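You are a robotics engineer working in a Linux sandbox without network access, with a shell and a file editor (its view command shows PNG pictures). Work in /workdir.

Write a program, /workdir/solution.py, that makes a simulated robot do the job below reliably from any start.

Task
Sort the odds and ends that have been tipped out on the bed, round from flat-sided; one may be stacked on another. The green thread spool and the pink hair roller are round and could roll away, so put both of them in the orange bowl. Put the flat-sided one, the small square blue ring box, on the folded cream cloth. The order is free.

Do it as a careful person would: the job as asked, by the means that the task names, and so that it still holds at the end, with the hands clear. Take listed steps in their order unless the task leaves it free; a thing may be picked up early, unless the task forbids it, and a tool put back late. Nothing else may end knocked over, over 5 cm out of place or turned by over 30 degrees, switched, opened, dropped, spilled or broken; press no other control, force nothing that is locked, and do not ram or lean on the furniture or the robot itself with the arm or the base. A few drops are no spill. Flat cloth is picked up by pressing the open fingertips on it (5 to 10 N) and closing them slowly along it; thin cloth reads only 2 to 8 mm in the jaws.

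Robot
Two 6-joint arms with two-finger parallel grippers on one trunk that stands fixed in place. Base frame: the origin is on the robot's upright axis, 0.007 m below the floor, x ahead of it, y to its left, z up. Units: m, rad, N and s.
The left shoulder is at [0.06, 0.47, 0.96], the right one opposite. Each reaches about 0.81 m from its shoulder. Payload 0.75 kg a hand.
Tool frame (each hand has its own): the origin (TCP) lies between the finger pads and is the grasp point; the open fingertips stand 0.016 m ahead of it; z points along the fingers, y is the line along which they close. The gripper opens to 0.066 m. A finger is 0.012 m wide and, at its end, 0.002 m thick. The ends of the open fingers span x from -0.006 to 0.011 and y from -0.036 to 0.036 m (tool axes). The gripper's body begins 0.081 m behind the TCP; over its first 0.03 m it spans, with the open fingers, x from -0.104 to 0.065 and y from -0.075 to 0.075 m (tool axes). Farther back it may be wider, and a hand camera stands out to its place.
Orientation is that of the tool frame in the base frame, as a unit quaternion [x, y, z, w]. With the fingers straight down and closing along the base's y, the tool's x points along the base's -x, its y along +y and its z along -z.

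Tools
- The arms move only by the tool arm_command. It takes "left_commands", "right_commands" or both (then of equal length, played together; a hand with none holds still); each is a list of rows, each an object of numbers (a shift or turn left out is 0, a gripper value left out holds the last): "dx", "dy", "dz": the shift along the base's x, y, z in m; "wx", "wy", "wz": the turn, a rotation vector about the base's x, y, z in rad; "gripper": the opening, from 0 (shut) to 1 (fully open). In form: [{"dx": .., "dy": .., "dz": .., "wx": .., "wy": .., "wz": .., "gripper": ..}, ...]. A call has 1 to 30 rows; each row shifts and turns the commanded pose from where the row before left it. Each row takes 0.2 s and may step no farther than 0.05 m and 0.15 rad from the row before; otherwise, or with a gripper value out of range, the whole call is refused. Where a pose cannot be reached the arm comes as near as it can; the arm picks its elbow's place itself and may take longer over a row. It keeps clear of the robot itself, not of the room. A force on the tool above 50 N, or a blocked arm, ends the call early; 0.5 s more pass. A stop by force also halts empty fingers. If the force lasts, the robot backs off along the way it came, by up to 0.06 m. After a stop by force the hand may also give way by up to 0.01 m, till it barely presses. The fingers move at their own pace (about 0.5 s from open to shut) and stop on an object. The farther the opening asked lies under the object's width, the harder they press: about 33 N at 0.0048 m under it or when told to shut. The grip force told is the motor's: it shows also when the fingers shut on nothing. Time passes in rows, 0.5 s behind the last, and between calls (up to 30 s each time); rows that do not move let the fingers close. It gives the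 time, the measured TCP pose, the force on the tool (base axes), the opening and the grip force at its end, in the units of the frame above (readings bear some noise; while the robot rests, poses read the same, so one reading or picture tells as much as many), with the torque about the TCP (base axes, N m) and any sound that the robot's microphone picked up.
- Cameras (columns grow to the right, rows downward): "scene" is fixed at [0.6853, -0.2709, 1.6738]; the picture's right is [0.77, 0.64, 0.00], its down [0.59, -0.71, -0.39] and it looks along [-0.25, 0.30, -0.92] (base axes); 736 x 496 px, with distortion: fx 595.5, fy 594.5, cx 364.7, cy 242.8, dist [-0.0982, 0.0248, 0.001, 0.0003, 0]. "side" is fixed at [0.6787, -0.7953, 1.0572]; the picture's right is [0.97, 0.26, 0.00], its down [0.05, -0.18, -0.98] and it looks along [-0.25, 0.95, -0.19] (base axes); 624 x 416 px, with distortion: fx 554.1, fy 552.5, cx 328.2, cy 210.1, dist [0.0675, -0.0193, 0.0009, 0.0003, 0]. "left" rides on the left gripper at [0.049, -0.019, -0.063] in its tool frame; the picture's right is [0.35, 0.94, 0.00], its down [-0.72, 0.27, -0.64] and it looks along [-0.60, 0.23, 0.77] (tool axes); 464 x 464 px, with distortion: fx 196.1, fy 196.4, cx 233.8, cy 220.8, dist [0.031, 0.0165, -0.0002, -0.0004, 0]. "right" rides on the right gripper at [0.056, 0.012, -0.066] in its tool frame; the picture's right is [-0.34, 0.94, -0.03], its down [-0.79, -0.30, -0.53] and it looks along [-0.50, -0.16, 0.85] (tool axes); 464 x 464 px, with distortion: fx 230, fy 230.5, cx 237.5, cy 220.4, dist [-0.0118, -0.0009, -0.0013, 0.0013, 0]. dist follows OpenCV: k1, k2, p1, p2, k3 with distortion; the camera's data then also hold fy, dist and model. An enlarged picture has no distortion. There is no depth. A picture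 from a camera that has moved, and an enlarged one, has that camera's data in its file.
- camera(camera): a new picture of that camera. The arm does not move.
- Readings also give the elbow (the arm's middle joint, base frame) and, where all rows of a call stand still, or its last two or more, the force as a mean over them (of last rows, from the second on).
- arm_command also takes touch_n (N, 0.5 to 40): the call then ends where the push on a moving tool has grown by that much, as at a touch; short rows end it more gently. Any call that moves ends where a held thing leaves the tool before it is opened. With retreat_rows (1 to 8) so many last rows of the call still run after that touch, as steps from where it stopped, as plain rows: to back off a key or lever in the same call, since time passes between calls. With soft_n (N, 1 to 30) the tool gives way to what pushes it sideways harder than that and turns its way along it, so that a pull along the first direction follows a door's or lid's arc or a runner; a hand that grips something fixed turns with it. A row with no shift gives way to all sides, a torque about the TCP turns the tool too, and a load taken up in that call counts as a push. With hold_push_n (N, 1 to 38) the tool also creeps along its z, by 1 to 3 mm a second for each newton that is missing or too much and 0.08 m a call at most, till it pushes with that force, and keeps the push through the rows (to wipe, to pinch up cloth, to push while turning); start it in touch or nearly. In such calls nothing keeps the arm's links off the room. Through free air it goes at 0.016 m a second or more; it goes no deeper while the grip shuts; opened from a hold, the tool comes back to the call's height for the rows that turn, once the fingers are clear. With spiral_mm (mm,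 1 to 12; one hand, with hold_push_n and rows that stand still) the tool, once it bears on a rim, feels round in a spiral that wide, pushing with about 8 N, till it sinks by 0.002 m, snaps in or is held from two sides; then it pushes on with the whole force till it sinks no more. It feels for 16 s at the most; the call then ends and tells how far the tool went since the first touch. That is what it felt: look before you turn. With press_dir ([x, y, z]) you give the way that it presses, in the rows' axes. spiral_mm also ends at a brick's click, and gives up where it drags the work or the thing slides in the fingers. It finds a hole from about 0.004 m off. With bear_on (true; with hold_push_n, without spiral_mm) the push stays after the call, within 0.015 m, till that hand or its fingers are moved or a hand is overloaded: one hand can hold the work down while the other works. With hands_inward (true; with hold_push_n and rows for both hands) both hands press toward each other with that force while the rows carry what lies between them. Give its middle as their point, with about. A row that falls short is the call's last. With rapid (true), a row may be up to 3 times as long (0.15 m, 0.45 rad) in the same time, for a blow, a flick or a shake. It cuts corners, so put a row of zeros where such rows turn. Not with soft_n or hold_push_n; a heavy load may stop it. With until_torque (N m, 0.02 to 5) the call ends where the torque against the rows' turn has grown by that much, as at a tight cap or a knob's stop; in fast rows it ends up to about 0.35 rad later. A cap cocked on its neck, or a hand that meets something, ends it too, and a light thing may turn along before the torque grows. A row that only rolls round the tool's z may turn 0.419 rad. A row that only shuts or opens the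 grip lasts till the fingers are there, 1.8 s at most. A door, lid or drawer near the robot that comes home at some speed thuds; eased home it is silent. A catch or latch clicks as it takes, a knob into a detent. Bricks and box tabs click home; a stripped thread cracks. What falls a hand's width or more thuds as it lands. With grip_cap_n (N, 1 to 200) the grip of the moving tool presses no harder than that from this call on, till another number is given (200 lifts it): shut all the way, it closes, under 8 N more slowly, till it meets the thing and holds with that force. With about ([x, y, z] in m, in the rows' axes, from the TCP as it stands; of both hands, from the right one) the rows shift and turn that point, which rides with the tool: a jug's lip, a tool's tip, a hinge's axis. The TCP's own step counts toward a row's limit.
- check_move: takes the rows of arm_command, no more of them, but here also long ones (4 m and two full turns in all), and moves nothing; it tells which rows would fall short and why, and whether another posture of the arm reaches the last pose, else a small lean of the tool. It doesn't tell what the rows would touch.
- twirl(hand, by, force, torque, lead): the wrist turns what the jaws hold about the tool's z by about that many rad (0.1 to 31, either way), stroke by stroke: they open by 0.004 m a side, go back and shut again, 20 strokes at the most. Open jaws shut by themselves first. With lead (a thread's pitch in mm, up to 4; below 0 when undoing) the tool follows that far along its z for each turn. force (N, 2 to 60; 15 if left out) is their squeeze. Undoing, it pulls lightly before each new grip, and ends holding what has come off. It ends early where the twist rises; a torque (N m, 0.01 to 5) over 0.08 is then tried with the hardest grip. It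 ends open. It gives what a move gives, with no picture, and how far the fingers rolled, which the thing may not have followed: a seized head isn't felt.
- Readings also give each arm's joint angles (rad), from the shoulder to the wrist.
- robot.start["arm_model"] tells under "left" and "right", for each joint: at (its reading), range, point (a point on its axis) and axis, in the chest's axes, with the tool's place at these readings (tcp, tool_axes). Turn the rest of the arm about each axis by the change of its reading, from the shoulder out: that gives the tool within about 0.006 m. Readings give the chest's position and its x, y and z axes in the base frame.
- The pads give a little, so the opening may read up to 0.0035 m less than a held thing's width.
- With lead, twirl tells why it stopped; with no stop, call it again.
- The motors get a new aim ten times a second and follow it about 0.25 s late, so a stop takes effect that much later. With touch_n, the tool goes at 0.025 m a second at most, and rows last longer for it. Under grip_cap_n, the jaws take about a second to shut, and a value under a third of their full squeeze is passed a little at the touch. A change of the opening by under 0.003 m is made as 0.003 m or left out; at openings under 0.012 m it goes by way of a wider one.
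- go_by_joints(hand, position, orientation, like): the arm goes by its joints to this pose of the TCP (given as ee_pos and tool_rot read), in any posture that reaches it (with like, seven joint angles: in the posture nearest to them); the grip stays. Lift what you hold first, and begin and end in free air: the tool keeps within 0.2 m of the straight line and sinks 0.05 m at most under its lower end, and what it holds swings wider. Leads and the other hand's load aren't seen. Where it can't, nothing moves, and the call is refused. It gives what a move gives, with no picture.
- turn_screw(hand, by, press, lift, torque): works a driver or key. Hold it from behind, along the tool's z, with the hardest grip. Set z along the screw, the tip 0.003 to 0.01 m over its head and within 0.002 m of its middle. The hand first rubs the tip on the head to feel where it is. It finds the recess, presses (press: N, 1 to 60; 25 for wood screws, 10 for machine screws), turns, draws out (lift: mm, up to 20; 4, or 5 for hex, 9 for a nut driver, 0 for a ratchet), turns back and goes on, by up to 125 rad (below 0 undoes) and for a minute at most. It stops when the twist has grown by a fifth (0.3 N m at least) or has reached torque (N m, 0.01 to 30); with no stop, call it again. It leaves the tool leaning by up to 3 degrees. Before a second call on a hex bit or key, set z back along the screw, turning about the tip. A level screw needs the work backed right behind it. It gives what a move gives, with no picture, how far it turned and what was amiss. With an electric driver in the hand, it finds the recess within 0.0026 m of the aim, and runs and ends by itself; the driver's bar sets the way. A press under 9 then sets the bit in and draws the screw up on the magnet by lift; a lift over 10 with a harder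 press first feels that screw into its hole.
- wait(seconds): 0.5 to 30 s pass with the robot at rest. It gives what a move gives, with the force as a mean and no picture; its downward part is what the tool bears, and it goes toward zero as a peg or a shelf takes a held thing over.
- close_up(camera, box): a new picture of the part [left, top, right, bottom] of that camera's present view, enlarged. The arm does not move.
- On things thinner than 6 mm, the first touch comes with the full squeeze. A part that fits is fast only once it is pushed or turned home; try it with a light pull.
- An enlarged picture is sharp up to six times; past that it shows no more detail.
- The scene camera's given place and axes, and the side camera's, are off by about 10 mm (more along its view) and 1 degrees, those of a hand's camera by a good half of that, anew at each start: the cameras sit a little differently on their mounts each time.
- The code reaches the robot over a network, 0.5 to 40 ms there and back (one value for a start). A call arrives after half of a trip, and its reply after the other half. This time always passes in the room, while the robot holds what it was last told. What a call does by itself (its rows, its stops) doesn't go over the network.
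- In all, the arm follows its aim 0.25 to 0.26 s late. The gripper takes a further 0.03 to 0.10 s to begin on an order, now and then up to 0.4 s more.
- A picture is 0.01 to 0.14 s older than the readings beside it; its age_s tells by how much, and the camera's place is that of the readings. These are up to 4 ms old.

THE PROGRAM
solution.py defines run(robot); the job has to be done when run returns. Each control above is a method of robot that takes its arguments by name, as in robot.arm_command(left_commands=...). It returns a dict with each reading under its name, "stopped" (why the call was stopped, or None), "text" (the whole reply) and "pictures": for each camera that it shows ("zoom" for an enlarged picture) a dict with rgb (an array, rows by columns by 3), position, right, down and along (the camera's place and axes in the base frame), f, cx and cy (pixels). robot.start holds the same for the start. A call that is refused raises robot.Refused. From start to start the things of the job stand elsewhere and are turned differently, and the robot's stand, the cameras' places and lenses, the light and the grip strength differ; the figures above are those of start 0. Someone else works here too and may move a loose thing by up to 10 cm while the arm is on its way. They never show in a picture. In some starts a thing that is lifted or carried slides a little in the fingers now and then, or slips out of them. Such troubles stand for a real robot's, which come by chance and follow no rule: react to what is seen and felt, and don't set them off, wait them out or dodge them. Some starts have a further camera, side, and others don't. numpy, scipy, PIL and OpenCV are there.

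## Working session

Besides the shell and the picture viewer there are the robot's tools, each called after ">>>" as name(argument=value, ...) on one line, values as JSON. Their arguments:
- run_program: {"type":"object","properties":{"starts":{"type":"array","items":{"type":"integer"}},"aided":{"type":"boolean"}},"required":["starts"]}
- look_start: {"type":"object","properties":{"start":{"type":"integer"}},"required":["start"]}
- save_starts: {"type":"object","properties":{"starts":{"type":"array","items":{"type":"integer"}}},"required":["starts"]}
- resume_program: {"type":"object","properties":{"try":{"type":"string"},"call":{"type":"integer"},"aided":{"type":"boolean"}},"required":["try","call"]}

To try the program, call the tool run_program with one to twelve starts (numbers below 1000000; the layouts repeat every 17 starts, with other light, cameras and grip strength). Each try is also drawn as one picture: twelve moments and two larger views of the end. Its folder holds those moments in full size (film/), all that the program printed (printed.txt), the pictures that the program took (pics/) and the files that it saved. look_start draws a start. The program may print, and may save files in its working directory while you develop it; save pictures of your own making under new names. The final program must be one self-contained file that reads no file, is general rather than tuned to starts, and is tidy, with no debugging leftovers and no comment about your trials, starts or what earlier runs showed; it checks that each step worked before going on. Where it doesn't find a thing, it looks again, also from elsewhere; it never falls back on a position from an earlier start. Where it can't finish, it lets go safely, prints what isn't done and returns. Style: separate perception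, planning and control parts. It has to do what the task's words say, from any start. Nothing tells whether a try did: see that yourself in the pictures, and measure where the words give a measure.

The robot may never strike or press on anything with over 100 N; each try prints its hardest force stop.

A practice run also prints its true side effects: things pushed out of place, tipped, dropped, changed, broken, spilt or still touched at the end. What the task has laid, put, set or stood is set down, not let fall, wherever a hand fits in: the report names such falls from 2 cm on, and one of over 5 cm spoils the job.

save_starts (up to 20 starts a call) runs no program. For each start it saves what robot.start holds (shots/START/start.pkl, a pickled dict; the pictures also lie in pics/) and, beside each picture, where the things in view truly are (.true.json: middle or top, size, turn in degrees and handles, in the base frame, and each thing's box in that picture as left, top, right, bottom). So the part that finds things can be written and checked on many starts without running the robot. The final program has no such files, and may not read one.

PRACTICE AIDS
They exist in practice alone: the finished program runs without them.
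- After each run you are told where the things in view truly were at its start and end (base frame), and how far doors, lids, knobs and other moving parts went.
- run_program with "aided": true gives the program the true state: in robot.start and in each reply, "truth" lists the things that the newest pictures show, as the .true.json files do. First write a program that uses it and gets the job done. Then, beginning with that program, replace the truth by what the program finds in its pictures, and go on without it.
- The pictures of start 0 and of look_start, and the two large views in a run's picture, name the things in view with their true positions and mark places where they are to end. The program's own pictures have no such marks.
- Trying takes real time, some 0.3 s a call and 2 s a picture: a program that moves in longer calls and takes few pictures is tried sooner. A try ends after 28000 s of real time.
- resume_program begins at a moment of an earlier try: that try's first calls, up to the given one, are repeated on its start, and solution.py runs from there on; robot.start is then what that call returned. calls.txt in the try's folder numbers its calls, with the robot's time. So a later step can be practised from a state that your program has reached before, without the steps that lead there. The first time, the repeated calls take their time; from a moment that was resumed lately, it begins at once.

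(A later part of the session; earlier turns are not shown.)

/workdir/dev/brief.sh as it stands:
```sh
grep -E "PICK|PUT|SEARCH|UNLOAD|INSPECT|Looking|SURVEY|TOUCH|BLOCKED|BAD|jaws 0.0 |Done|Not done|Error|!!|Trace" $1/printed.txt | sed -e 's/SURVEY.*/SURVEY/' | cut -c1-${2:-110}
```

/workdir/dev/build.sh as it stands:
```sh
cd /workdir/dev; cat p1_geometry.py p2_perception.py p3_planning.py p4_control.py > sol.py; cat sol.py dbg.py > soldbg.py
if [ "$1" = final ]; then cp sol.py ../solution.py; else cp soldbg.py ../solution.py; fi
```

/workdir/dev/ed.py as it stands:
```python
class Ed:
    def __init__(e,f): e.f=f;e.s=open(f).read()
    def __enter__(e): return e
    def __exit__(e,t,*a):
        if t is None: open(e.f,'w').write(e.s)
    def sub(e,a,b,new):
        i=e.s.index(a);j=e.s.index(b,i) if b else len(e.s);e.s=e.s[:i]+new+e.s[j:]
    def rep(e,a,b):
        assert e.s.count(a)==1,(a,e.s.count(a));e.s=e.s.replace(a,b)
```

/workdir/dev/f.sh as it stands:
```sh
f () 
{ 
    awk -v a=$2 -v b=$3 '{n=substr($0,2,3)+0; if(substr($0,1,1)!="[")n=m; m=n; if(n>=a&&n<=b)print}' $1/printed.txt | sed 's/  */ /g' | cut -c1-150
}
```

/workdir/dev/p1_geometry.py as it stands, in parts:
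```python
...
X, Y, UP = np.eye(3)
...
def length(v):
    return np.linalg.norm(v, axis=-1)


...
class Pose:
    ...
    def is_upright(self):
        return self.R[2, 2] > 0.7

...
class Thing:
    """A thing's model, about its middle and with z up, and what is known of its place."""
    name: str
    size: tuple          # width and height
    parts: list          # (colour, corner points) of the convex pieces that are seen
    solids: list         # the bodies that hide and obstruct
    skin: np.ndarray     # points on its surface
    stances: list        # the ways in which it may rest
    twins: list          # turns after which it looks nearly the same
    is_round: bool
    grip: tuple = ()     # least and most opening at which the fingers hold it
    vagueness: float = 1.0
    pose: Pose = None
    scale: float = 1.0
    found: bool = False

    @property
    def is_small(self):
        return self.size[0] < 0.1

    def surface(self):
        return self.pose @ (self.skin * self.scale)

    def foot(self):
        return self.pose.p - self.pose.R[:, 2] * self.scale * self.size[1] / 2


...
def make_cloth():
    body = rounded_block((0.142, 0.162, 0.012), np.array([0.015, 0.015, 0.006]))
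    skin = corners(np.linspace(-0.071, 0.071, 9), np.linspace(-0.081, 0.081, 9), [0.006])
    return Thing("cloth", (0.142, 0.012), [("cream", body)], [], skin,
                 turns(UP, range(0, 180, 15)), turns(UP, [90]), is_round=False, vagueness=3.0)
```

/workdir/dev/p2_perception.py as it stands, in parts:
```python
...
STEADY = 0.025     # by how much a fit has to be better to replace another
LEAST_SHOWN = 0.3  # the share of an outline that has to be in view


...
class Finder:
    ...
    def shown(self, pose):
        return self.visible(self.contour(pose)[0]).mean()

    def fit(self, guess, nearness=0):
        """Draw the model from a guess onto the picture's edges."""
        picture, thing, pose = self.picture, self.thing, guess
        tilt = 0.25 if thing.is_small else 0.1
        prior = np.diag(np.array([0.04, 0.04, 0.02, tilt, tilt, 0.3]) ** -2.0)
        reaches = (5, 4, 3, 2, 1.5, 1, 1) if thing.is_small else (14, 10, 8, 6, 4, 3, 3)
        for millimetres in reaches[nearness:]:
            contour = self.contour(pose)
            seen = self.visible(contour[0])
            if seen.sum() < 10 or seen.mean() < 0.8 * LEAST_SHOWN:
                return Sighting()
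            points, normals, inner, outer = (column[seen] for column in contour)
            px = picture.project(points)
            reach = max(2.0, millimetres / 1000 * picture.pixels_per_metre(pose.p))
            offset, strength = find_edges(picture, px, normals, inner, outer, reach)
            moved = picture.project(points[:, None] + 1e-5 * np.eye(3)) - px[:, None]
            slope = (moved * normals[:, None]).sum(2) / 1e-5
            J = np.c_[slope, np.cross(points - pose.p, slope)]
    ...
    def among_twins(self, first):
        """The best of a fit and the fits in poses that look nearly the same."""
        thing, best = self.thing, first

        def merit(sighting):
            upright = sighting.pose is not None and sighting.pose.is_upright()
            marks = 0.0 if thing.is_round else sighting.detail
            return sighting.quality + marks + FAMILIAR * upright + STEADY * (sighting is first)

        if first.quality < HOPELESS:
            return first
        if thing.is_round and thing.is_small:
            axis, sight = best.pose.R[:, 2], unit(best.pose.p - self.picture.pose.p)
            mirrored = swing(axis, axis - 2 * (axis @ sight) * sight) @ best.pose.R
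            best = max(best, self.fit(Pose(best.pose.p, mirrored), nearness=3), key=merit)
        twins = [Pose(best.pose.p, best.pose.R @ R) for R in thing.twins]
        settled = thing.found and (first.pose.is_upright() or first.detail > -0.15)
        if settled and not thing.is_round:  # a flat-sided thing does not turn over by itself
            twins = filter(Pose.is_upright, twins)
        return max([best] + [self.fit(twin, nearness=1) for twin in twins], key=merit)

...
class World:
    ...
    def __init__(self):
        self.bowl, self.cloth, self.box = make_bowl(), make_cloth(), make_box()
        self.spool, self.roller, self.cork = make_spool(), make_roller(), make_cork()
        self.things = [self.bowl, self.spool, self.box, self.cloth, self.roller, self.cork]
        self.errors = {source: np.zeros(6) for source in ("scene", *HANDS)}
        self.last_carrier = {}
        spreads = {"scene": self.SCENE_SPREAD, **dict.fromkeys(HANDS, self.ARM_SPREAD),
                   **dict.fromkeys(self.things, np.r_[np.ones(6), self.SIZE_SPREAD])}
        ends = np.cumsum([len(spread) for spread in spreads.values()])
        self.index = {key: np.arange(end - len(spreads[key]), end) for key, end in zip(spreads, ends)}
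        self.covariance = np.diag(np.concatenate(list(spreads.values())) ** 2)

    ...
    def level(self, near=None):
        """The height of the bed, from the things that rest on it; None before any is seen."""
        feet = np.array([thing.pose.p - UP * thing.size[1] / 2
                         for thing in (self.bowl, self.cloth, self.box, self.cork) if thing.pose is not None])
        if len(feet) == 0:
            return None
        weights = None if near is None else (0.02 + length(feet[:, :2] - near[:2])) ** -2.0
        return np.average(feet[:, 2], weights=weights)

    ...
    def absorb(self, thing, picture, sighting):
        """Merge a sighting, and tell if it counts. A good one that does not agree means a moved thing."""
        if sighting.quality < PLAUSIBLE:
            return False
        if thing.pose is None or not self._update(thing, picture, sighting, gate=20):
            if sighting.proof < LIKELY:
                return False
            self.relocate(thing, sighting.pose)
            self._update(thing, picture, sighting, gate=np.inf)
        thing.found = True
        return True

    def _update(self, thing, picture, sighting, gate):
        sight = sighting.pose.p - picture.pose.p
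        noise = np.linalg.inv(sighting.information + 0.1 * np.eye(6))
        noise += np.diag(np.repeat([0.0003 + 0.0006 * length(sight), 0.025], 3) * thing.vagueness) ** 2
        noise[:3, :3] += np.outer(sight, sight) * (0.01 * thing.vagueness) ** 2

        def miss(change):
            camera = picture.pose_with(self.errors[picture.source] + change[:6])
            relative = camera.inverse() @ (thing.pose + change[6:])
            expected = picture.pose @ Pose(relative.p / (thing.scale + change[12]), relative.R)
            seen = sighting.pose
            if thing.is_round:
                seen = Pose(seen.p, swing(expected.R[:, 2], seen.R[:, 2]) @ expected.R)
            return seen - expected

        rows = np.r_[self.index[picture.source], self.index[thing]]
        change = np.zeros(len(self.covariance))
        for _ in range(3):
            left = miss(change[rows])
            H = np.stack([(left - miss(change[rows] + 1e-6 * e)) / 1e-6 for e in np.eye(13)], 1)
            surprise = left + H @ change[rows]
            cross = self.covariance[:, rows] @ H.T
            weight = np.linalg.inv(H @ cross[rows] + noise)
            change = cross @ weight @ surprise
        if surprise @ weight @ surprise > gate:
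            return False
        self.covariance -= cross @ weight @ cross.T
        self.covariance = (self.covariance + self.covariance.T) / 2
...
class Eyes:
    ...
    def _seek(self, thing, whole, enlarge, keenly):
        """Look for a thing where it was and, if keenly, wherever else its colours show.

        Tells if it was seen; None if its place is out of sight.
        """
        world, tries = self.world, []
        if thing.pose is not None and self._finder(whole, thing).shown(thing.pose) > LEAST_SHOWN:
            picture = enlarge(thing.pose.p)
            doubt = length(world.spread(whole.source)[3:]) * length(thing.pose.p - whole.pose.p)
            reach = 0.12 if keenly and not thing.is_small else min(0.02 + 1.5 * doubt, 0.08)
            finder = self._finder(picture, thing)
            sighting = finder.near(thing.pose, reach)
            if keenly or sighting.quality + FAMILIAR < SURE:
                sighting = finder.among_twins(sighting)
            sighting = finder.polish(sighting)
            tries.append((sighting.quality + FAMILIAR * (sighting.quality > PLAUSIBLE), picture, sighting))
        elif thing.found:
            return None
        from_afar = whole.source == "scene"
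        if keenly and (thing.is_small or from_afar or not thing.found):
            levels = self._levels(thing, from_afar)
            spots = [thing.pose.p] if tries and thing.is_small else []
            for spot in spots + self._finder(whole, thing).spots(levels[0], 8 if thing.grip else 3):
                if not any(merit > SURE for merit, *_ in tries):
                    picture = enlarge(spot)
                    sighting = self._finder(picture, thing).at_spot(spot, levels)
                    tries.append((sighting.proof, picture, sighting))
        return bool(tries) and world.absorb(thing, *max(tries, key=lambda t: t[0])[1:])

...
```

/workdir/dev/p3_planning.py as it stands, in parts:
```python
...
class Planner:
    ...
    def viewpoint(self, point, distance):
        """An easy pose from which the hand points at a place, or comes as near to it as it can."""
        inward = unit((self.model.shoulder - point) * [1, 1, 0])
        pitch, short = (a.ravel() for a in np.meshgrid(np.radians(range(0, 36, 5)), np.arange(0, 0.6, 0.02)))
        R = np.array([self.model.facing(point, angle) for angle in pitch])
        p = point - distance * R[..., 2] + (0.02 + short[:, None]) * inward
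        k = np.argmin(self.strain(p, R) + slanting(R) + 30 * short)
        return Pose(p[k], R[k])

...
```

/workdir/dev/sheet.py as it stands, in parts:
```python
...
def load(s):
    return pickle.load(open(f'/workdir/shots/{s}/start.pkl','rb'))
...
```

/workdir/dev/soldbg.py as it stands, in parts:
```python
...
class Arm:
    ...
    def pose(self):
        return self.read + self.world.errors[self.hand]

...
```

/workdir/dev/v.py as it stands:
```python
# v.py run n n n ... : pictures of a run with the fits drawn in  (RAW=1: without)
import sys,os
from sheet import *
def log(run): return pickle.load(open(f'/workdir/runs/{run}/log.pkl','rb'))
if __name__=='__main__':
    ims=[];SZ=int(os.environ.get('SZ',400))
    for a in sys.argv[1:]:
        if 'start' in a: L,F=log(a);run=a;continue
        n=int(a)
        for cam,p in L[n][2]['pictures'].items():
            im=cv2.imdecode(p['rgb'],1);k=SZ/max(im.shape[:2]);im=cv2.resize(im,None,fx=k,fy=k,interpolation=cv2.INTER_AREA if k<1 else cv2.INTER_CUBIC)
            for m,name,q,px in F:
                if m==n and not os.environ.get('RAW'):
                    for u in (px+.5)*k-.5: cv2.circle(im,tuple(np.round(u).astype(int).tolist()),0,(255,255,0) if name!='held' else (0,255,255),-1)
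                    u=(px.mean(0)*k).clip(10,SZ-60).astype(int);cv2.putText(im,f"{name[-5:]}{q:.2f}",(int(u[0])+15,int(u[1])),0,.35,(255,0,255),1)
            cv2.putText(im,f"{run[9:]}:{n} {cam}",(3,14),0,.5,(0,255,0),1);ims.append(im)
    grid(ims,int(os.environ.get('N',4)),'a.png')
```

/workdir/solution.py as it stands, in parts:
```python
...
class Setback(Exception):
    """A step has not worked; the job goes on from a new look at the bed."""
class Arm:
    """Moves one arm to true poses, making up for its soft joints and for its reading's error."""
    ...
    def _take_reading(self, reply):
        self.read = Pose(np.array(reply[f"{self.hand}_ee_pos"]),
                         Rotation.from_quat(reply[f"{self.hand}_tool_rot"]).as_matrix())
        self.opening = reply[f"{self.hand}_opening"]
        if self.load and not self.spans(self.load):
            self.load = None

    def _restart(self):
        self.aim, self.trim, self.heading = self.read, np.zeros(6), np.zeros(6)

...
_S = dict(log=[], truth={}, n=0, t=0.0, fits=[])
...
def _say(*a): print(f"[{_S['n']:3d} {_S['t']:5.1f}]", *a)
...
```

```bash
cd /workdir; . dev/f.sh; for s in 14 23 9; do echo == $s; grep -E "cloth|place|TOUCH" runs/008_start$s/printed.txt | sed 's/  */ /g' | awk '/INSPECT.*cloth/{p=1} p' | cut -c1-112; done
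```

```text
== 14
[105 141.0] INSPECT right cloth
[107 147.5] see right cloth q0.67 p 437,88,733 z -7,-7,100 s1.01 err 1,-6,12 
[110 149.6] see right cloth q0.69 p 436,89,731 z -8,-6,99 s1.01 err 0,-5,10 
[113 153.6] see right cloth q0.80 p 437,90,728 z -9,-7,99 s1.02 err 1,-4,7 
[115 156.2] see right cloth q0.80 p 437,90,727 z -9,-7,99 s1.02 err 1,-4,6 
[120 160.7] see right cloth q0.76 p 437,90,727 z -9,-7,99 s1.02 err 1,-4,6 
[122 163.6] PUT right cloth 
[123 163.6] see right cloth q0.88 p 436,90,727 z -10,-7,99 s1.02 err 0,-4,6 
[123 163.6] place 1.4 426,76,761 rise 0.0 gap 99 q [56. 74. 36. -1. 46. -4.] cpu 0.0
[126 168.1] MISS cloth [0.59]
Looking again: the cloth is not where it was
[130 172.7] see scene cloth q0.68 p 437,90,727 z -10,-7,99 s1.02 err 1,-4,6 
[132 172.7] PUT right cloth 
[133 172.7] place 1.3 426,77,761 rise 0.0 gap 99 q [56. 74. 36. -1. 46. -4.] cpu 0.0
[135 177.5] MISS cloth [0.57]
[135 177.5] place 1.3 426,77,761 rise 0.0 gap 99 q [56. 74. 36. -1. 46. -4.] cpu 0.0
[137 178.5] MISS cloth [0.0]
[137 178.5] place 1.3 426,77,761 rise 0.0 gap 99 q [56. 74. 36. -1. 46. -4.] cpu 0.0
[143 183.2] TOUCHED False 1,-2,-3 load at 427,76,745 axis -6,-3,100 tilt 24
[146 187.3] see right cloth q0.70 p 437,90,726 z -10,-7,99 s1.02 err 2,-4,5 
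[151 193.6] see scene cloth q0.66 p 437,90,727 z -10,-7,99 s1.02 err 2,-4,6 
Done: the spool and the roller are in the bowl, the ring box is on the cloth.
== 23
[108 135.5] INSPECT right cloth
[110 142.0] see right cloth q0.69 p 532,52,721 z -6,-5,100 s1.02 err 7,-3,2 
[113 144.1] see right cloth q0.67 p 532,52,721 z -7,-4,100 s1.02 err 7,-3,2 
[116 148.5] see right cloth q0.74 p 532,52,721 z -8,-4,100 s1.02 err 7,-3,2 
[118 151.4] see right cloth q0.73 p 532,52,720 z -9,-4,100 s1.02 err 7,-3,1 
[124 156.8] see right cloth q0.67 p 532,52,721 z -10,-4,99 s1.02 err 7,-3,2 
[126 159.5] PUT right cloth 
[127 159.5] place 2.4 519,41,753 rise 0.0 gap 99 q [49. 77. 35. -6. 35. 8.] cpu 0.0
[130 164.7] MISS cloth [0.71]
Looking again: the cloth is not where it was
[134 170.0] see scene cloth q0.69 p 532,52,721 z -9,-4,99 s1.02 err 7,-3,2 
[136 170.0] PUT right cloth 
[137 170.0] place 2.7 519,42,753 rise 0.0 gap 99 q [49. 77. 34. -6. 35. 8.] cpu 0.0
[139 175.7] MISS cloth [0.71]
[139 175.7] place 2.7 519,42,753 rise 0.0 gap 99 q [49. 77. 34. -6. 35. 8.] cpu 0.0
[141 176.7] MISS cloth [0.71]
[141 176.7] place 2.7 519,42,753 rise 0.0 gap 99 q [49. 77. 34. -6. 35. 8.] cpu 0.0
[147 181.2] TOUCHED False -1,-0,1 load at 518,42,743 axis -6,-3,100 tilt 34
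[150 185.4] see right cloth q0.76 p 503,41,729 z -9,-3,100 s1.02 err -22,-14,10 MOVED BAD
[155 192.0] see scene cloth q0.70 p 534,48,739 z -9,0,100 s1.02 err 9,-7,20 MOVED BAD
Done: the spool and the roller are in the bowl, the ring box is on the cloth.
== 9
[104 139.1] INSPECT right cloth
[106 145.3] see right cloth q0.75 p 478,52,754 z -3,-6,100 s1.03 err -31,-21,32 MOVED BAD
[108 146.4] see right cloth q0.71 p 479,54,751 z -3,-6,100 s1.03 err -30,-19,29 BAD
[110 149.4] see right cloth q0.58 p 493,51,742 z -4,-10,99 s1.03 err -16,-22,20 BAD
[112 152.0] see right cloth q0.63 p 495,51,738 z -6,-10,99 s1.03 err -14,-22,16 BAD
[115 155.0] see right cloth q0.64 p 496,51,737 z -6,-10,99 s1.03 err -13,-22,15 BAD
[117 157.6] see right cloth q0.67 p 497,52,736 z -8,-9,99 s1.03 err -12,-21,14 BAD
[122 162.0] see right cloth q0.67 p 498,53,735 z -5,-10,99 s1.04 err -11,-20,13 BAD
[124 165.1] PUT right cloth 
[125 165.1] place 1.6 488,41,767 rise 0.0 gap 99 q [50. 72. 40. -2. 39. 7.] cpu 0.0
[128 170.5] place 1.5 488,41,767 rise 0.0 gap 99 q [50. 72. 40. -2. 39. 7.] cpu 0.0
[130 171.5] place 1.6 488,41,767 rise 0.0 gap 99 q [50. 72. 40. -2. 39. 7.] cpu 0.0
[136 176.0] TOUCHED False -1,-1,-4 load at 486,40,754 axis -6,-8,99 tilt 29
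[139 179.5] MISS cloth [0.0]
[144 185.5] see scene cloth q0.71 p 511,65,750 z -4,-1,100 s1.03 err 2,-8,28 MOVED BAD
Done: the spool and the roller are in the bowl, the ring box is on the cloth.
```

```bash
cd /workdir/dev; SZ=380 python v.py 008_start14 110 126 008_start23 130 150 008_start9 106 108 112 122
```

```text
(no output)
```

View /workdir/view/a.png

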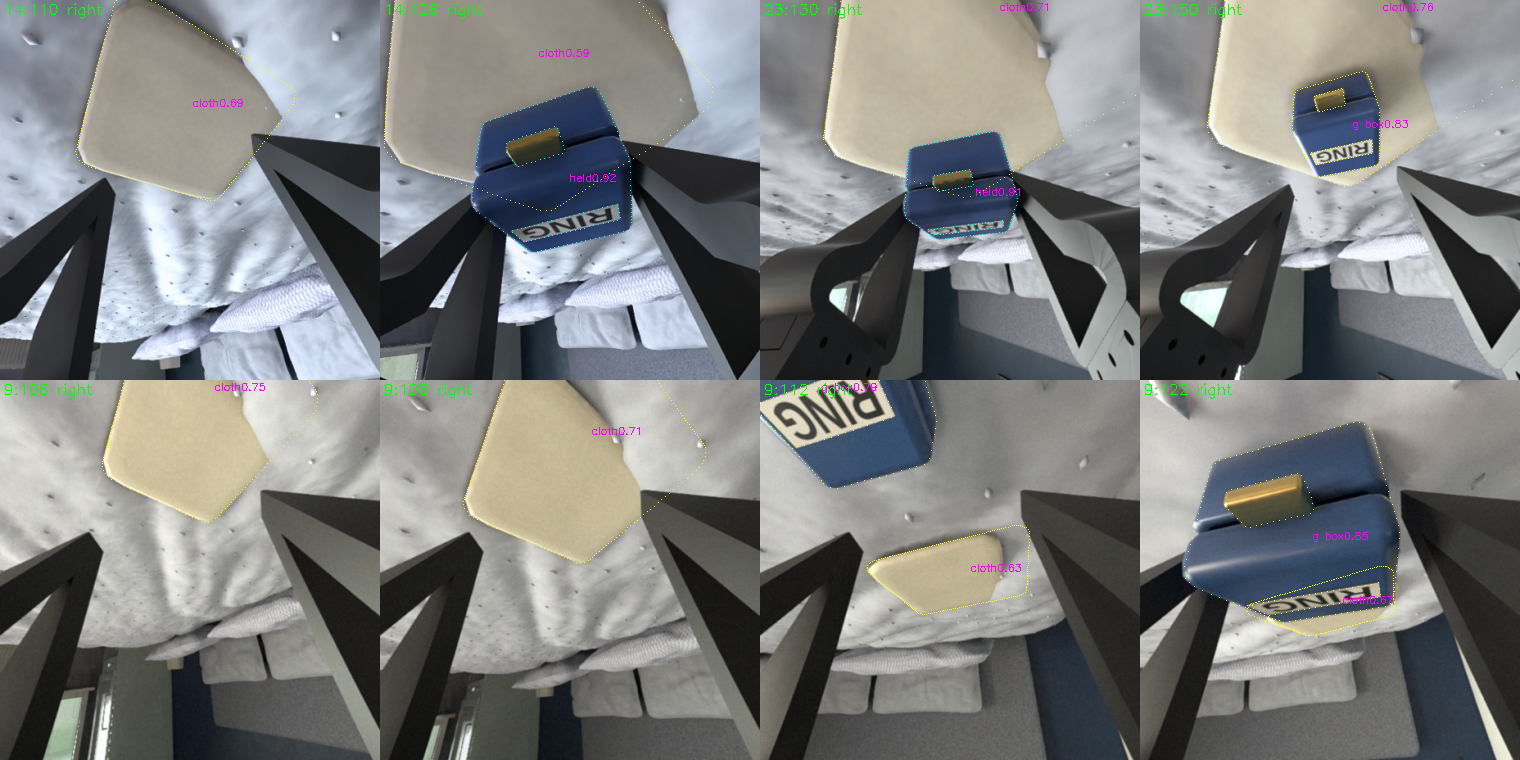

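```bash
cd /workdir/dev; cat > /tmp/e7.py <<'EOF'
from ed import Ed
with Ed('p1_geometry.py') as e:
    e.rep('''    vagueness: float = 1.0
''','''    vagueness: float = 1.0
    least_shown: float = 0.3  # the share of its outline that has to be in view
''')
    e.rep('is_round=False, vagueness=3.0)','is_round=False, vagueness=3.0, least_shown=0.7)')
with Ed('p2_perception.py') as e:
    e.rep('''LEAST_SHOWN = 0.3  # the share of an outline that has to be in view
''','')
    e.rep('seen.mean() < 0.8 * LEAST_SHOWN','seen.mean() < 0.8 * thing.least_shown')
    e.rep('shown(thing.pose) > LEAST_SHOWN','shown(thing.pose) > thing.least_shown')
    e.rep('''        if settled and not thing.is_round:  # a flat-sided thing does not turn over by itself
            twins = filter(Pose.is_upright, twins)
''','''        if settled and not thing.is_round:  # a flat-sided thing does not turn over by itself
            twins = [twin for twin in twins if twin.is_upright() and self.shown(twin) > 0.85]
''')
    e.rep('''        self.errors = {source''','''        self.grounded = [self.bowl, self.cloth, self.box, self.cork]
        self.errors = {source''')
    e.rep('''        feet = np.array([thing.pose.p - UP * thing.size[1] / 2
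                         for thing in (self.bowl, self.cloth, self.box, self.cork) if thing.pose is not None])
''','''        feet = np.array([thing.foot() for thing in self.grounded if thing.pose is not None])
''')
    e.rep('''            self._update(thing, picture, sighting, gate=np.inf)
        thing.found = True
        return True
''','''            self._update(thing, picture, sighting, gate=np.inf)
            self._ground(thing)
        thing.found = True
        return True

    def _ground(self, thing):
        """Take into account that the bed is about as high under a thing as under its neighbour."""
        distances = {other: length(other.foot() - thing.foot()) for other in self.grounded
                     if other is not thing and other.pose is not None}
        if thing in self.grounded and distances:
            neighbour = min(distances, key=distances.get)
            step = (thing.foot() - neighbour.foot())[2]
            self._merge([self.index[neighbour][2], self.index[thing][2]], lambda change: step + np.diff(change),
                        noise=(0.005 + 0.03 * distances[neighbour]) ** 2, gate=20)
''')
    e.rep('''        rows = np.r_[self.index[picture.source], self.index[thing]]
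        change = np.zeros''','''        return self._merge(np.r_[self.index[picture.source], self.index[thing]], miss, noise, gate)

    def _merge(self, rows, miss, noise, gate):
        """Kalman update, where `miss` tells what a change of these rows leaves unexplained. Tells if it fits."""
        change = np.zeros''')
    e.rep('for e in np.eye(13)]','for e in np.eye(len(rows))]')
with Ed('p1_geometry.py') as e:
    e.rep('return self.pose.p - self.pose.R[:, 2] * self.scale * self.size[1] / 2','return self.pose.p - UP * self.scale * self.size[1] / 2')
with Ed('p3_planning.py') as e:
    e.rep('(0.02 + short[:, None]) * inward','(0.28 * distance + short[:, None]) * inward')
EOF
PYTHONPATH=. python /tmp/e7.py && sh build.sh && for s in 9 23; do (OMP_NUM_THREADS=1 python rp.py 008_start$s | grep -E "cloth|Err|MISS" | sed 's/  */ /g' | cut -c1-100 > /tmp/r$s.txt 2>&1 &) ; done; sleep 75; cat /tmp/r9.txt; echo; cat /tmp/r23.txt
```

```text
[ 5 0.0] see scene cloth q0.72 p 524,51,750 z -4,1,100 s1.01 err 15,-22,28 MOVED 
[ 18 0.0] see right cloth q0.73 p 513,63,730 z -5,-0,100 s1.02 err 4,-10,8 
[ 20 0.0] see right cloth q0.71 p 511,64,730 z -7,-2,100 s1.03 err 2,-9,8 
[ 25 0.0] see right cloth q0.67 p 511,65,730 z -8,-2,100 s1.03 err 2,-8,8 
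[ 55 0.0] see scene cloth q0.72 p 512,66,731 z -8,-2,100 s1.03 err 3,-7,9 
[100 0.0] see scene cloth q0.72 p 513,66,733 z -8,-2,100 s1.03 err 4,-7,11 
[106 0.0] see right cloth q0.69 p 512,65,731 z -7,-2,100 s1.03 err 3,-8,9 
[108 0.0] see right cloth q0.68 p 511,66,731 z -7,-2,100 s1.03 err 2,-7,9 
[110 0.0] see right cloth q0.67 p 512,66,731 z -9,-3,100 s1.03 err 3,-7,9 
[112 0.0] see right cloth q0.72 p 513,65,730 z -10,-3,99 s1.03 err 4,-8,8 
[115 0.0] see right cloth q0.71 p 513,65,730 z -10,-3,99 s1.03 err 4,-8,8 
[117 0.0] see right cloth q0.73 p 513,65,730 z -11,-3,99 s1.03 err 4,-8,8 
[142 0.0] see scene cloth q0.72 p 513,65,730 z -11,-3,99 s1.03 err 4,-8,8 

[ 5 0.0] see scene cloth q0.68 p 550,57,704 z -0,-7,100 s1.02 err 25,2,-15 MOVED 
[ 60 0.0] see scene cloth q0.69 p 535,55,719 z -0,-7,100 s1.01 err 10,0,0 
[104 0.0] see scene cloth q0.69 p 534,54,720 z -0,-7,100 s1.01 err 9,-1,1 
[110 0.0] see right cloth q0.69 p 532,52,722 z -4,-4,100 s1.02 err 7,-3,3 
[113 0.0] see right cloth q0.67 p 532,52,722 z -5,-3,100 s1.02 err 7,-3,3 
[116 0.0] see right cloth q0.74 p 532,52,721 z -7,-4,100 s1.02 err 7,-3,2 
[118 0.0] see right cloth q0.73 p 532,52,720 z -9,-4,100 s1.02 err 7,-3,1 
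[133 0.0] see scene cloth q0.69 p 531,52,721 z -9,-4,100 s1.02 err 6,-3,2 
[150 0.0] see right cloth q0.62 p 531,51,720 z -9,-3,100 s1.02 err 6,-4,1 
[153 0.0] see scene cloth q0.71 p 531,51,720 z -9,-3,100 s1.02 err 6,-4,1 
```

```bash
cd /workdir/dev; cat > inject.py <<'EOF'

# ---- development only: let each load go once in mid-carry, to test the recovery ----
_send0 = Arm._send
def _send1(arm, rows, **k):
    rng = _S.setdefault('rng', np.random.default_rng(int(abs(sum(arm.robot.start['pictures']['scene']['position'])) * 1e6)))
    done = _S.setdefault('dropped', set())
    if arm.load and arm.load not in done and sum(abs(r.get('dy', 0)) for r in rows) > .06:
        done.add(arm.load); n = int(rng.uniform(.1, .8) * len(rows)); _say('Looking: INJECT', arm.load.name, n, len(rows))
        rep = arm.robot.arm_command(**{arm.hand + '_commands': rows[:n] + [dict(rows[n], gripper=min(1, arm.opening / .066 + .15)), {}, {}, {}, {'gripper': 0}]})
        arm._take_reading(rep); arm._restart(); raise Setback('injected slip')
    return _send0(arm, rows, **k)
Arm._send = _send1
EOF
sh build.sh; cat inject.py >> ../solution.py
```

```text
(no output)
```

>>> run_program(starts=[18,20,26,30,32], aided=true)

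```text
start 18: the program ran to its end; ended at 298 s after 232 calls; force stops 0; side effects: none; picture: runs/009_start18/film.png
truly, at the start (base frame, m): thread spool middle [0.447, -0.082, 0.786], turned 4.0 degrees; drip bowl middle [0.504, -0.311, 0.741], turned 1.0 degrees; hair roller middle [0.445, -0.166, 0.743], turned -142.0 degrees; ring box middle [0.449, -0.082, 0.73], turned 4.0 degrees; polishing cloth middle [0.474, 0.11, 0.721], turned 4.0 degrees; ring box lid middle [0.447, -0.082, 0.75], turned to -0.0 degrees (shut 0.0, open 100.0)
truly, at the end (base frame, m): thread spool middle [0.477, -0.327, 0.724], turned -16.0 degrees; drip bowl middle [0.506, -0.31, 0.741], turned 1.0 degrees; hair roller middle [0.531, -0.327, 0.716], turned -53.0 degrees; ring box middle [0.471, 0.108, 0.739], turned 46.0 degrees; polishing cloth middle [0.473, 0.111, 0.721], turned 4.0 degrees
truly, parts that move: ring box lid turns from 0 (shut) to 100 (open) degrees: -0 at the start, -0 to -0 on the way, -0 at the end

start 20: the program ran to its end; ended at 757 s after 410 calls; force stops 0; side effects: none; picture: runs/009_start20/film.png
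truly, at the start (base frame, m): thread spool middle [0.397, -0.136, 0.781], turned -3.0 degrees; drip bowl middle [0.414, -0.369, 0.736], turned -15.0 degrees; hair roller middle [0.361, -0.213, 0.738], turned -106.0 degrees; ring box middle [0.398, -0.135, 0.725], turned -6.0 degrees; polishing cloth middle [0.453, 0.05, 0.717], turned -6.0 degrees; ring box lid middle [0.396, -0.136, 0.746], turned to -0.0 degrees (shut 0.0, open 100.0); cork middle [0.499, -0.225, 0.713], turned 31.0 degrees
truly, at the end (base frame, m): thread spool middle [0.59, -0.26, 0.695], turned 50.0 degrees; drip bowl middle [0.414, -0.379, 0.736], turned -17.0 degrees; hair roller middle [0.387, -0.38, 0.722], turned 163.0 degrees; ring box middle [0.45, 0.048, 0.735], turned 30.0 degrees; polishing cloth middle [0.453, 0.05, 0.717], turned -6.0 degrees
truly, parts that move: ring box lid turns from 0 (shut) to 100 (open) degrees: -0 at the start, -0 to -0 on the way, -0 at the end

start 26: the program ran to its end; ended at 732 s after 338 calls; force stops 0; side effects: none; picture: runs/009_start26/film.png
truly, at the start (base frame, m): thread spool middle [0.471, -0.118, 0.786], turned 2.0 degrees; drip bowl middle [0.499, -0.348, 0.741], turned -2.0 degrees; hair roller middle [0.489, -0.195, 0.744], turned -119.0 degrees; ring box middle [0.471, -0.117, 0.731], turned 0.0 degrees; polishing cloth middle [0.509, 0.073, 0.722], turned 0.0 degrees; ring box lid middle [0.47, -0.118, 0.751], turned to -0.0 degrees (shut 0.0, open 100.0); cork middle [0.569, -0.219, 0.717], turned -1.0 degrees
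truly, at the end (base frame, m): thread spool middle [0.118, -0.191, 0.059], turned 44.0 degrees; drip bowl middle [0.497, -0.357, 0.74], turned -4.0 degrees; hair roller middle [0.483, -0.368, 0.713], turned 134.0 degrees; ring box middle [0.509, 0.073, 0.74], turned 31.0 degrees; polishing cloth middle [0.509, 0.073, 0.722], turned 0.0 degrees
truly, parts that move: ring box lid turns from 0 (shut) to 100 (open) degrees: -0 at the start, -0 to -0 on the way, -0 at the end

start 30: the program ran to its end; ended at 419 s after 327 calls; force stops 0; side effects: drip bowl was pushed out of place; picture: runs/009_start30/film.png
truly, at the start (base frame, m): thread spool middle [0.459, -0.067, 0.784], turned 1.0 degrees; drip bowl middle [0.485, -0.294, 0.738], turned -11.0 degrees; hair roller middle [0.466, -0.141, 0.742], turned -159.0 degrees; ring box middle [0.459, -0.066, 0.728], turned -1.0 degrees; polishing cloth middle [0.501, 0.123, 0.719], turned -1.0 degrees; ring box lid middle [0.458, -0.067, 0.748], turned to -0.0 degrees (shut 0.0, open 100.0)
truly, at the end (base frame, m): thread spool middle [0.45, -0.343, 0.699], turned -87.0 degrees; drip bowl middle [0.44, -0.42, 0.73], turned -76.0 degrees; hair roller middle [0.427, -0.443, 0.703], turned 90.0 degrees; ring box middle [0.497, 0.121, 0.737], turned 44.0 degrees; polishing cloth middle [0.5, 0.124, 0.719], turned -1.0 degrees
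truly, parts that move: ring box lid turns from 0 (shut) to 100 (open) degrees: -0 at the start, -0 to -0 on the way, -0 at the end

start 32: the program ran to its end; ended at 530 s after 251 calls; force stops 0; side effects: spool on the floor; roller on the floor; spool was dropped, not set down; roller was dropped, not set down; picture: runs/009_start32/film.png
truly, at the start (base frame, m): thread spool middle [0.486, -0.052, 0.781], turned 9.0 degrees; drip bowl middle [0.549, -0.281, 0.735], turned 5.0 degrees; hair roller middle [0.47, -0.129, 0.738], turned -55.0 degrees; ring box middle [0.487, -0.052, 0.725], turned 6.0 degrees; polishing cloth middle [0.502, 0.141, 0.716], turned 6.0 degrees; ring box lid middle [0.485, -0.052, 0.745], turned to -0.0 degrees (shut 0.0, open 100.0); cork middle [0.603, -0.126, 0.712], turned 26.0 degrees
truly, at the end (base frame, m): thread spool middle [-0.976, -0.501, 0.017], turned -16.0 degrees; drip bowl middle [0.547, -0.282, 0.735], turned 5.0 degrees; hair roller middle [0.265, -0.372, 0.019], turned 107.0 degrees; ring box middle [0.502, 0.143, 0.735], turned 14.0 degrees; polishing cloth middle [0.502, 0.141, 0.716], turned 6.0 degrees
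truly, parts that move: ring box lid turns from 0 (shut) to 100 (open) degrees: -0 at the start, -0 to 0.1 on the way, -0 at the end
```

```bash
cd /workdir; for s in 20 30; do sh dev/brief.sh runs/009_start$s | grep -vE "INSPECT|SURVEY" | sed 's/  */ /g'; echo; done
```

```text
[ 12 17.5] see right ng box q0.92 p 402,-143,714 z -7,5,100 s1.00 err 5,-9,-19 BAD
[ 12 17.5] see right roller q0.84 p 365,-227,724 z -6,4,100 s0.99 err 4,-14,-14 BAD
[ 14 19.0] PICK right thread spool 
[ 25 36.0] jaws 0.0 0.0258 22.4
[ 26 37.3] PUT right bowl 
[ 28 39.1] Looking: INJECT thread spool 5 12
[ 29 42.4] !! heard: thud
Looking again: injected slip
[ 37 47.0] PICK right thread spool 
Looking again: the thread spool is not where it was
[ 59 89.2] see scene spool q0.50 p 480,-283,668 z -62,76,-19 s1.00 err -1,3,-22 MOVED BAD
[ 62 89.2] PICK right hair roller 
[ 67 106.0] see right spool q0.64 p 510,-299,676 z -59,80,-9 s1.00 err 12,1,-15 MOVED BAD
[ 73 113.2] jaws 0.0 0.0262 22.2
[ 74 114.5] PUT right bowl 
[ 76 116.5] Looking: INJECT hair roller 6 11
[ 77 120.2] !! heard: thud
Looking again: injected slip
[ 82 124.8] see scene spool q0.63 p 529,-315,671 z -64,76,-13 s0.99 err 5,2,-21 BAD
[ 86 124.8] PICK right hair roller 
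[100 151.1] jaws 0.0 0.0262 22.7
[101 152.4] PUT right bowl 
[122 174.6] TOUCHED True 1,-2,14 load at 389,-372,717 axis -12,-5,99 tilt 16
[138 191.0] PICK right ring box 
[149 202.6] jaws 0.0 0.049 23.2
[150 203.9] PUT right cloth 
[152 204.7] Looking: INJECT ring box 3 9
Looking again: injected slip
[160 214.2] see scene ng box q0.80 p 411,-57,731 z -10,6,-99 s0.98 err -2,8,20 MOVED BAD
[166 224.2] see left ng box q0.87 p 409,-58,730 z -5,6,-100 s0.98 err -4,6,19 BAD
[169 226.2] PICK left ring box 
[183 242.2] jaws 0.0 0.049 23.4
[184 243.6] PUT left cloth 
[199 256.2] TOUCHED False -1,0,3 load at 450,54,742 axis -7,-3,100 tilt 12
[209 264.8] PICK right thread spool 
[221 301.7] BLOCKED True 1,0,10
[229 316.8] BLOCKED True 0,0,16
[235 330.9] BLOCKED True -2,2,21
[242 349.7] BLOCKED True 1,1,20
Looking again: the hand does not come round the thread spool
[259 383.8] PICK right thread spool 
[270 412.3] BLOCKED True -1,3,15
[287 467.4] BLOCKED True 3,4,16
[297 495.0] BLOCKED True 3,2,14
Looking again: the hand does not come round the thread spool
[311 514.6] PICK right thread spool 
[315 531.6] see right cork q0.91 p 487,-229,697 z 4,5,100 s0.96 err -12,-4,-16 MOVED BAD
[317 534.3] see right cork q0.84 p 487,-228,698 z 5,7,100 s0.96 err -12,-3,-15 BAD
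[321 538.1] see right cork q0.91 p 486,-231,698 z 5,8,100 s0.96 err -13,-6,-15 BAD
[326 543.2] BLOCKED True 1,0,12
[336 555.0] BLOCKED True 1,0,11
[344 566.1] BLOCKED True 3,1,19
Looking again: the hand does not come round the thread spool
[354 580.0] see scene spool q0.71 p 569,-285,676 z -63,77,-10 s0.98 err 3,4,-17 MOVED BAD
[357 580.0] see scene cork q0.96 p 501,-219,692 z -4,-2,100 s0.96 err 2,6,-21 MOVED BAD
[357 580.0] PICK right thread spool 
[368 625.1] BLOCKED True 0,3,21
[377 659.1] BLOCKED True 2,3,18
[389 696.1] BLOCKED True 1,3,15
[399 733.9] BLOCKED True 3,1,12
Looking again: the hand does not come round the thread spool
Not done: the thread spool is not seen in its place (bowl).

[ 6 6.5] see scene spool q0.90 p 469,-86,742 z -9,1,100 s1.00 err 10,-19,-42 MOVED BAD
[ 6 6.5] see scene ng box q0.87 p 469,-87,687 z -7,2,100 s1.00 err 10,-21,-49 MOVED BAD
[ 6 6.5] see scene cloth q0.73 p 516,100,684 z -3,-3,100 s1.01 err 15,-23,-35 MOVED BAD
[ 7 6.5] see scene roller q0.83 p 478,-162,705 z -1,-6,100 s1.00 err 12,-21,-37 MOVED BAD
[ 14 19.6] PICK right thread spool 
[ 17 27.2] see right ng box q0.86 p 459,-70,718 z -7,2,100 s0.99 err 1,-4,-18 BAD
[ 17 27.2] see right roller q0.76 p 466,-146,724 z 0,-7,100 s1.00 err 0,-5,-18 BAD
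[ 19 30.1] see right ng box q0.83 p 459,-70,717 z -7,2,100 s0.99 err 1,-4,-19 BAD
[ 19 30.1] see right roller q0.78 p 467,-145,725 z 0,-7,100 s0.99 err 1,-4,-17 BAD
[ 29 43.3] jaws 0.0 0.0257 22.1
[ 30 44.6] PUT right bowl 
[ 32 46.5] Looking: INJECT thread spool 7 12
Looking again: injected slip
[ 45 55.6] see scene spool q0.73 p 426,-218,713 z 40,92,3 s0.99 err 9,24,9 MOVED BAD
[ 46 55.6] PICK right thread spool 
[ 60 98.0] jaws 0.0 0.029 22.2
[ 61 99.3] PUT right bowl 
Looking again: the bowl is not where it was
[ 67 105.9] see scene bowl q0.88 p 439,-347,741 z 9,-0,100 s0.99 err -24,-43,-113 MOVED BAD
[ 70 105.9] PUT right bowl 
[ 93 130.3] TOUCHED False 0,0,-2 load at 452,-347,702 axis 99,0,11 tilt 0
[108 145.2] PICK right hair roller 
[119 160.7] jaws 0.0 0.0257 22.9
[120 162.0] PUT right bowl 
[122 163.8] Looking: INJECT hair roller 6 14
[123 167.6] !! heard: thud
Looking again: injected slip
[132 171.9] PICK right hair roller 
[143 201.7] jaws 0.0 0.0247 22.5
[144 203.0] PUT right bowl 
[165 224.1] TOUCHED True 0,-0,8 load at 428,-423,696 axis 100,-2,-5 tilt 7
[181 236.4] SEARCH right hair roller
[191 254.2] PICK left ring box 
[202 268.1] jaws 0.0 0.0494 22.4
[203 269.4] PUT left cloth 
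[205 270.5] Looking: INJECT ring box 2 16
Looking again: injected slip
[219 280.8] PICK left ring box 
[231 301.5] jaws 0.0 0.049 22.7
[232 302.8] PUT left cloth 
[244 312.7] TOUCHED False -1,0,1 load at 499,118,738 axis -6,-7,100 tilt 4
[259 321.1] PICK right thread spool 
Looking again: the thread spool is not where it was
[276 343.9] PICK right thread spool 
Looking again: the thread spool is not where it was
[293 367.0] PICK right thread spool 
Looking again: the thread spool is not where it was
[310 389.5] PICK right thread spool 
Looking again: the thread spool is not where it was
Not done: the thread spool is not seen in its place (bowl).
```

```bash
cd /workdir/dev; . ./f.sh; f ../runs/009_start30 46 66 | grep -vE "glance|cloth|roller|g box|cork" | cut -c1-110; python - <<'EOF'
import pickle
L,_=pickle.load(open('/workdir/runs/009_start30/log.pkl','rb'))
print([n for n in range(45,70) if L[n][0]=='camera'],[(n,L[n][0][:3]) for n in range(248,266) if L[n][0]!='arm_command'])
L,_=pickle.load(open('/workdir/runs/009_start20/log.pkl','rb'))
print([n for n in range(155,235) if L[n][0]=='camera'])
EOF
```

```text
[ 46 55.6] SURVEY [-1.6 3.4 9.3 0.5 0.5 -0.1] cpu 5.9
[ 46 55.6] plan right thread spool 24.7 tilt 35 q [ 46. 66. 62. -27. 77. -2.] cpu 2.0
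[ 46 55.6] plan left thread spool inf cpu 0.0
[ 46 55.6] INSPECT right bowl
[ 46 55.6] PICK right thread spool 
[ 47 64.7] jaws 0.047 0.0466 0.1
[ 47 64.7] plan right thread spool 24.7 tilt 35 q [ 46. 66. 62. -27. 77. -2.] cpu 2.2
[ 48 70.2] move r 406,-160,844 short 4,1,5 Fz 0.5 trim -2,-1,-13 o 0.0466
[ 49 70.2] see right bowl q0.89 p 485,-297,730 z -9,-8,99 s0.99 err 0,-3,-8 
[ 49 70.2] see right spool q0.62 p 418,-244,695 z 70,71,9 s0.99 err 1,-2,-9 MOVED 
[ 49 70.2] plan right thread spool 20.5 tilt 10 q [ 37. 55. 86. -13. 44. 2.] cpu 2.1
[ 50 80.5] move r 411,-223,836 short -1,0,-2 Fz -3.4 trim -2,-1,-14 o 0.0466
[ 51 80.5] see right bowl q0.87 p 485,-297,730 z -10,-7,99 s0.99 err 0,-3,-8 
[ 51 80.5] see right spool q0.69 p 418,-244,695 z 70,70,9 s0.99 err 1,-2,-9 
[ 51 80.5] plan right thread spool 18.4 tilt 10 q [ 37. 54. 86. -13. 44. 2.] cpu 2.1
[ 52 85.0] move r 415,-237,758 short 2,2,0 Fz 4.3 trim -1,1,-14 o 0.0466
[ 53 85.0] see right bowl q0.72 p 485,-297,730 z -10,-7,99 s0.99 err 0,-3,-8 
[ 53 85.0] see right spool q0.78 p 419,-244,694 z 70,71,9 s0.99 err 2,-2,-10 
[ 53 85.0] plan right thread spool 18.4 tilt 10 q [ 37. 55. 86. -13. 44. 2.] cpu 2.2
[ 54 88.5] move r 415,-239,748 short -1,0,-1 Fz 5.3 trim -1,1,-14 o 0.0466
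[ 55 89.4] move r 416,-240,738 short -1,-0,-1 Fz 6.6 trim -1,1,-14 o 0.0468
[ 56 90.3] move r 417,-240,728 short -1,0,-2 Fz 7.4 trim -2,1,-14 o 0.0468
[ 57 91.2] move r 419,-241,718 short -1,1,-1 Fz 6.9 trim -2,1,-14 o 0.0468
[ 58 92.1] move r 420,-241,708 short -1,1,-1 Fz 7.0 trim -2,1,-14 o 0.0468
[ 59 92.1] see right spool q0.73 p 418,-244,694 z 70,71,8 s0.99 err 1,-2,-10 
[ 60 98.0] jaws 0.0 0.029 22.2
[ 61 99.3] move r 422,-243,733 short 1,0,2 Fz -10.4 trim -1,1,-12 o 0.029
[ 61 99.3] PUT right bowl 
[ 62 99.3] grip q0.75 2,2,14 -99,1,-15 was 2,0,16 -99,-0,-16
[ 62 99.3] place 2.3 480,-304,715 rise 0.0 gap 11 q [ 23. 56. 80. -3. 46. -20.] cpu 2.0
[ 63 103.0] move r 421,-243,829 short -1,-1,-1 Fz -10.5 trim -2,1,-13 o 0.029
[ 64 104.3] move r 480,-304,829 short 1,-1,1 Fz -0.4 trim -2,0,-12 o 0.029
[ 65 104.3] MISS bowl [0.03]
[ 65 104.3] grip q0.76 2,2,14 -99,2,-16 was 2,2,14 -99,1,-15
Looking again: the bowl is not where it was
[ 66 105.9] move r 421,-243,826 short -0,-1,-0 Fz -6.0 trim -2,-0,-12 o 0.029
[49, 51, 53, 59, 62, 65, 67] [(250, 'cam'), (251, 'clo'), (252, 'clo'), (253, 'clo'), (254, 'clo'), (255, 'clo'), (256, 'clo'), (257, 'clo'), (258, 'clo'), (259, 'clo'), (262, 'cam'), (263, 'cam')]
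[157, 164, 166, 169, 172, 174, 176, 182, 185, 188, 191, 202, 205, 213, 215, 217, 224, 232]
```

```bash
cd /workdir/dev; SZ=380 python v.py 009_start30 53 59 62 65 251 262 009_start20 160 166 172 205 217 224
```

```text
(no output)
```

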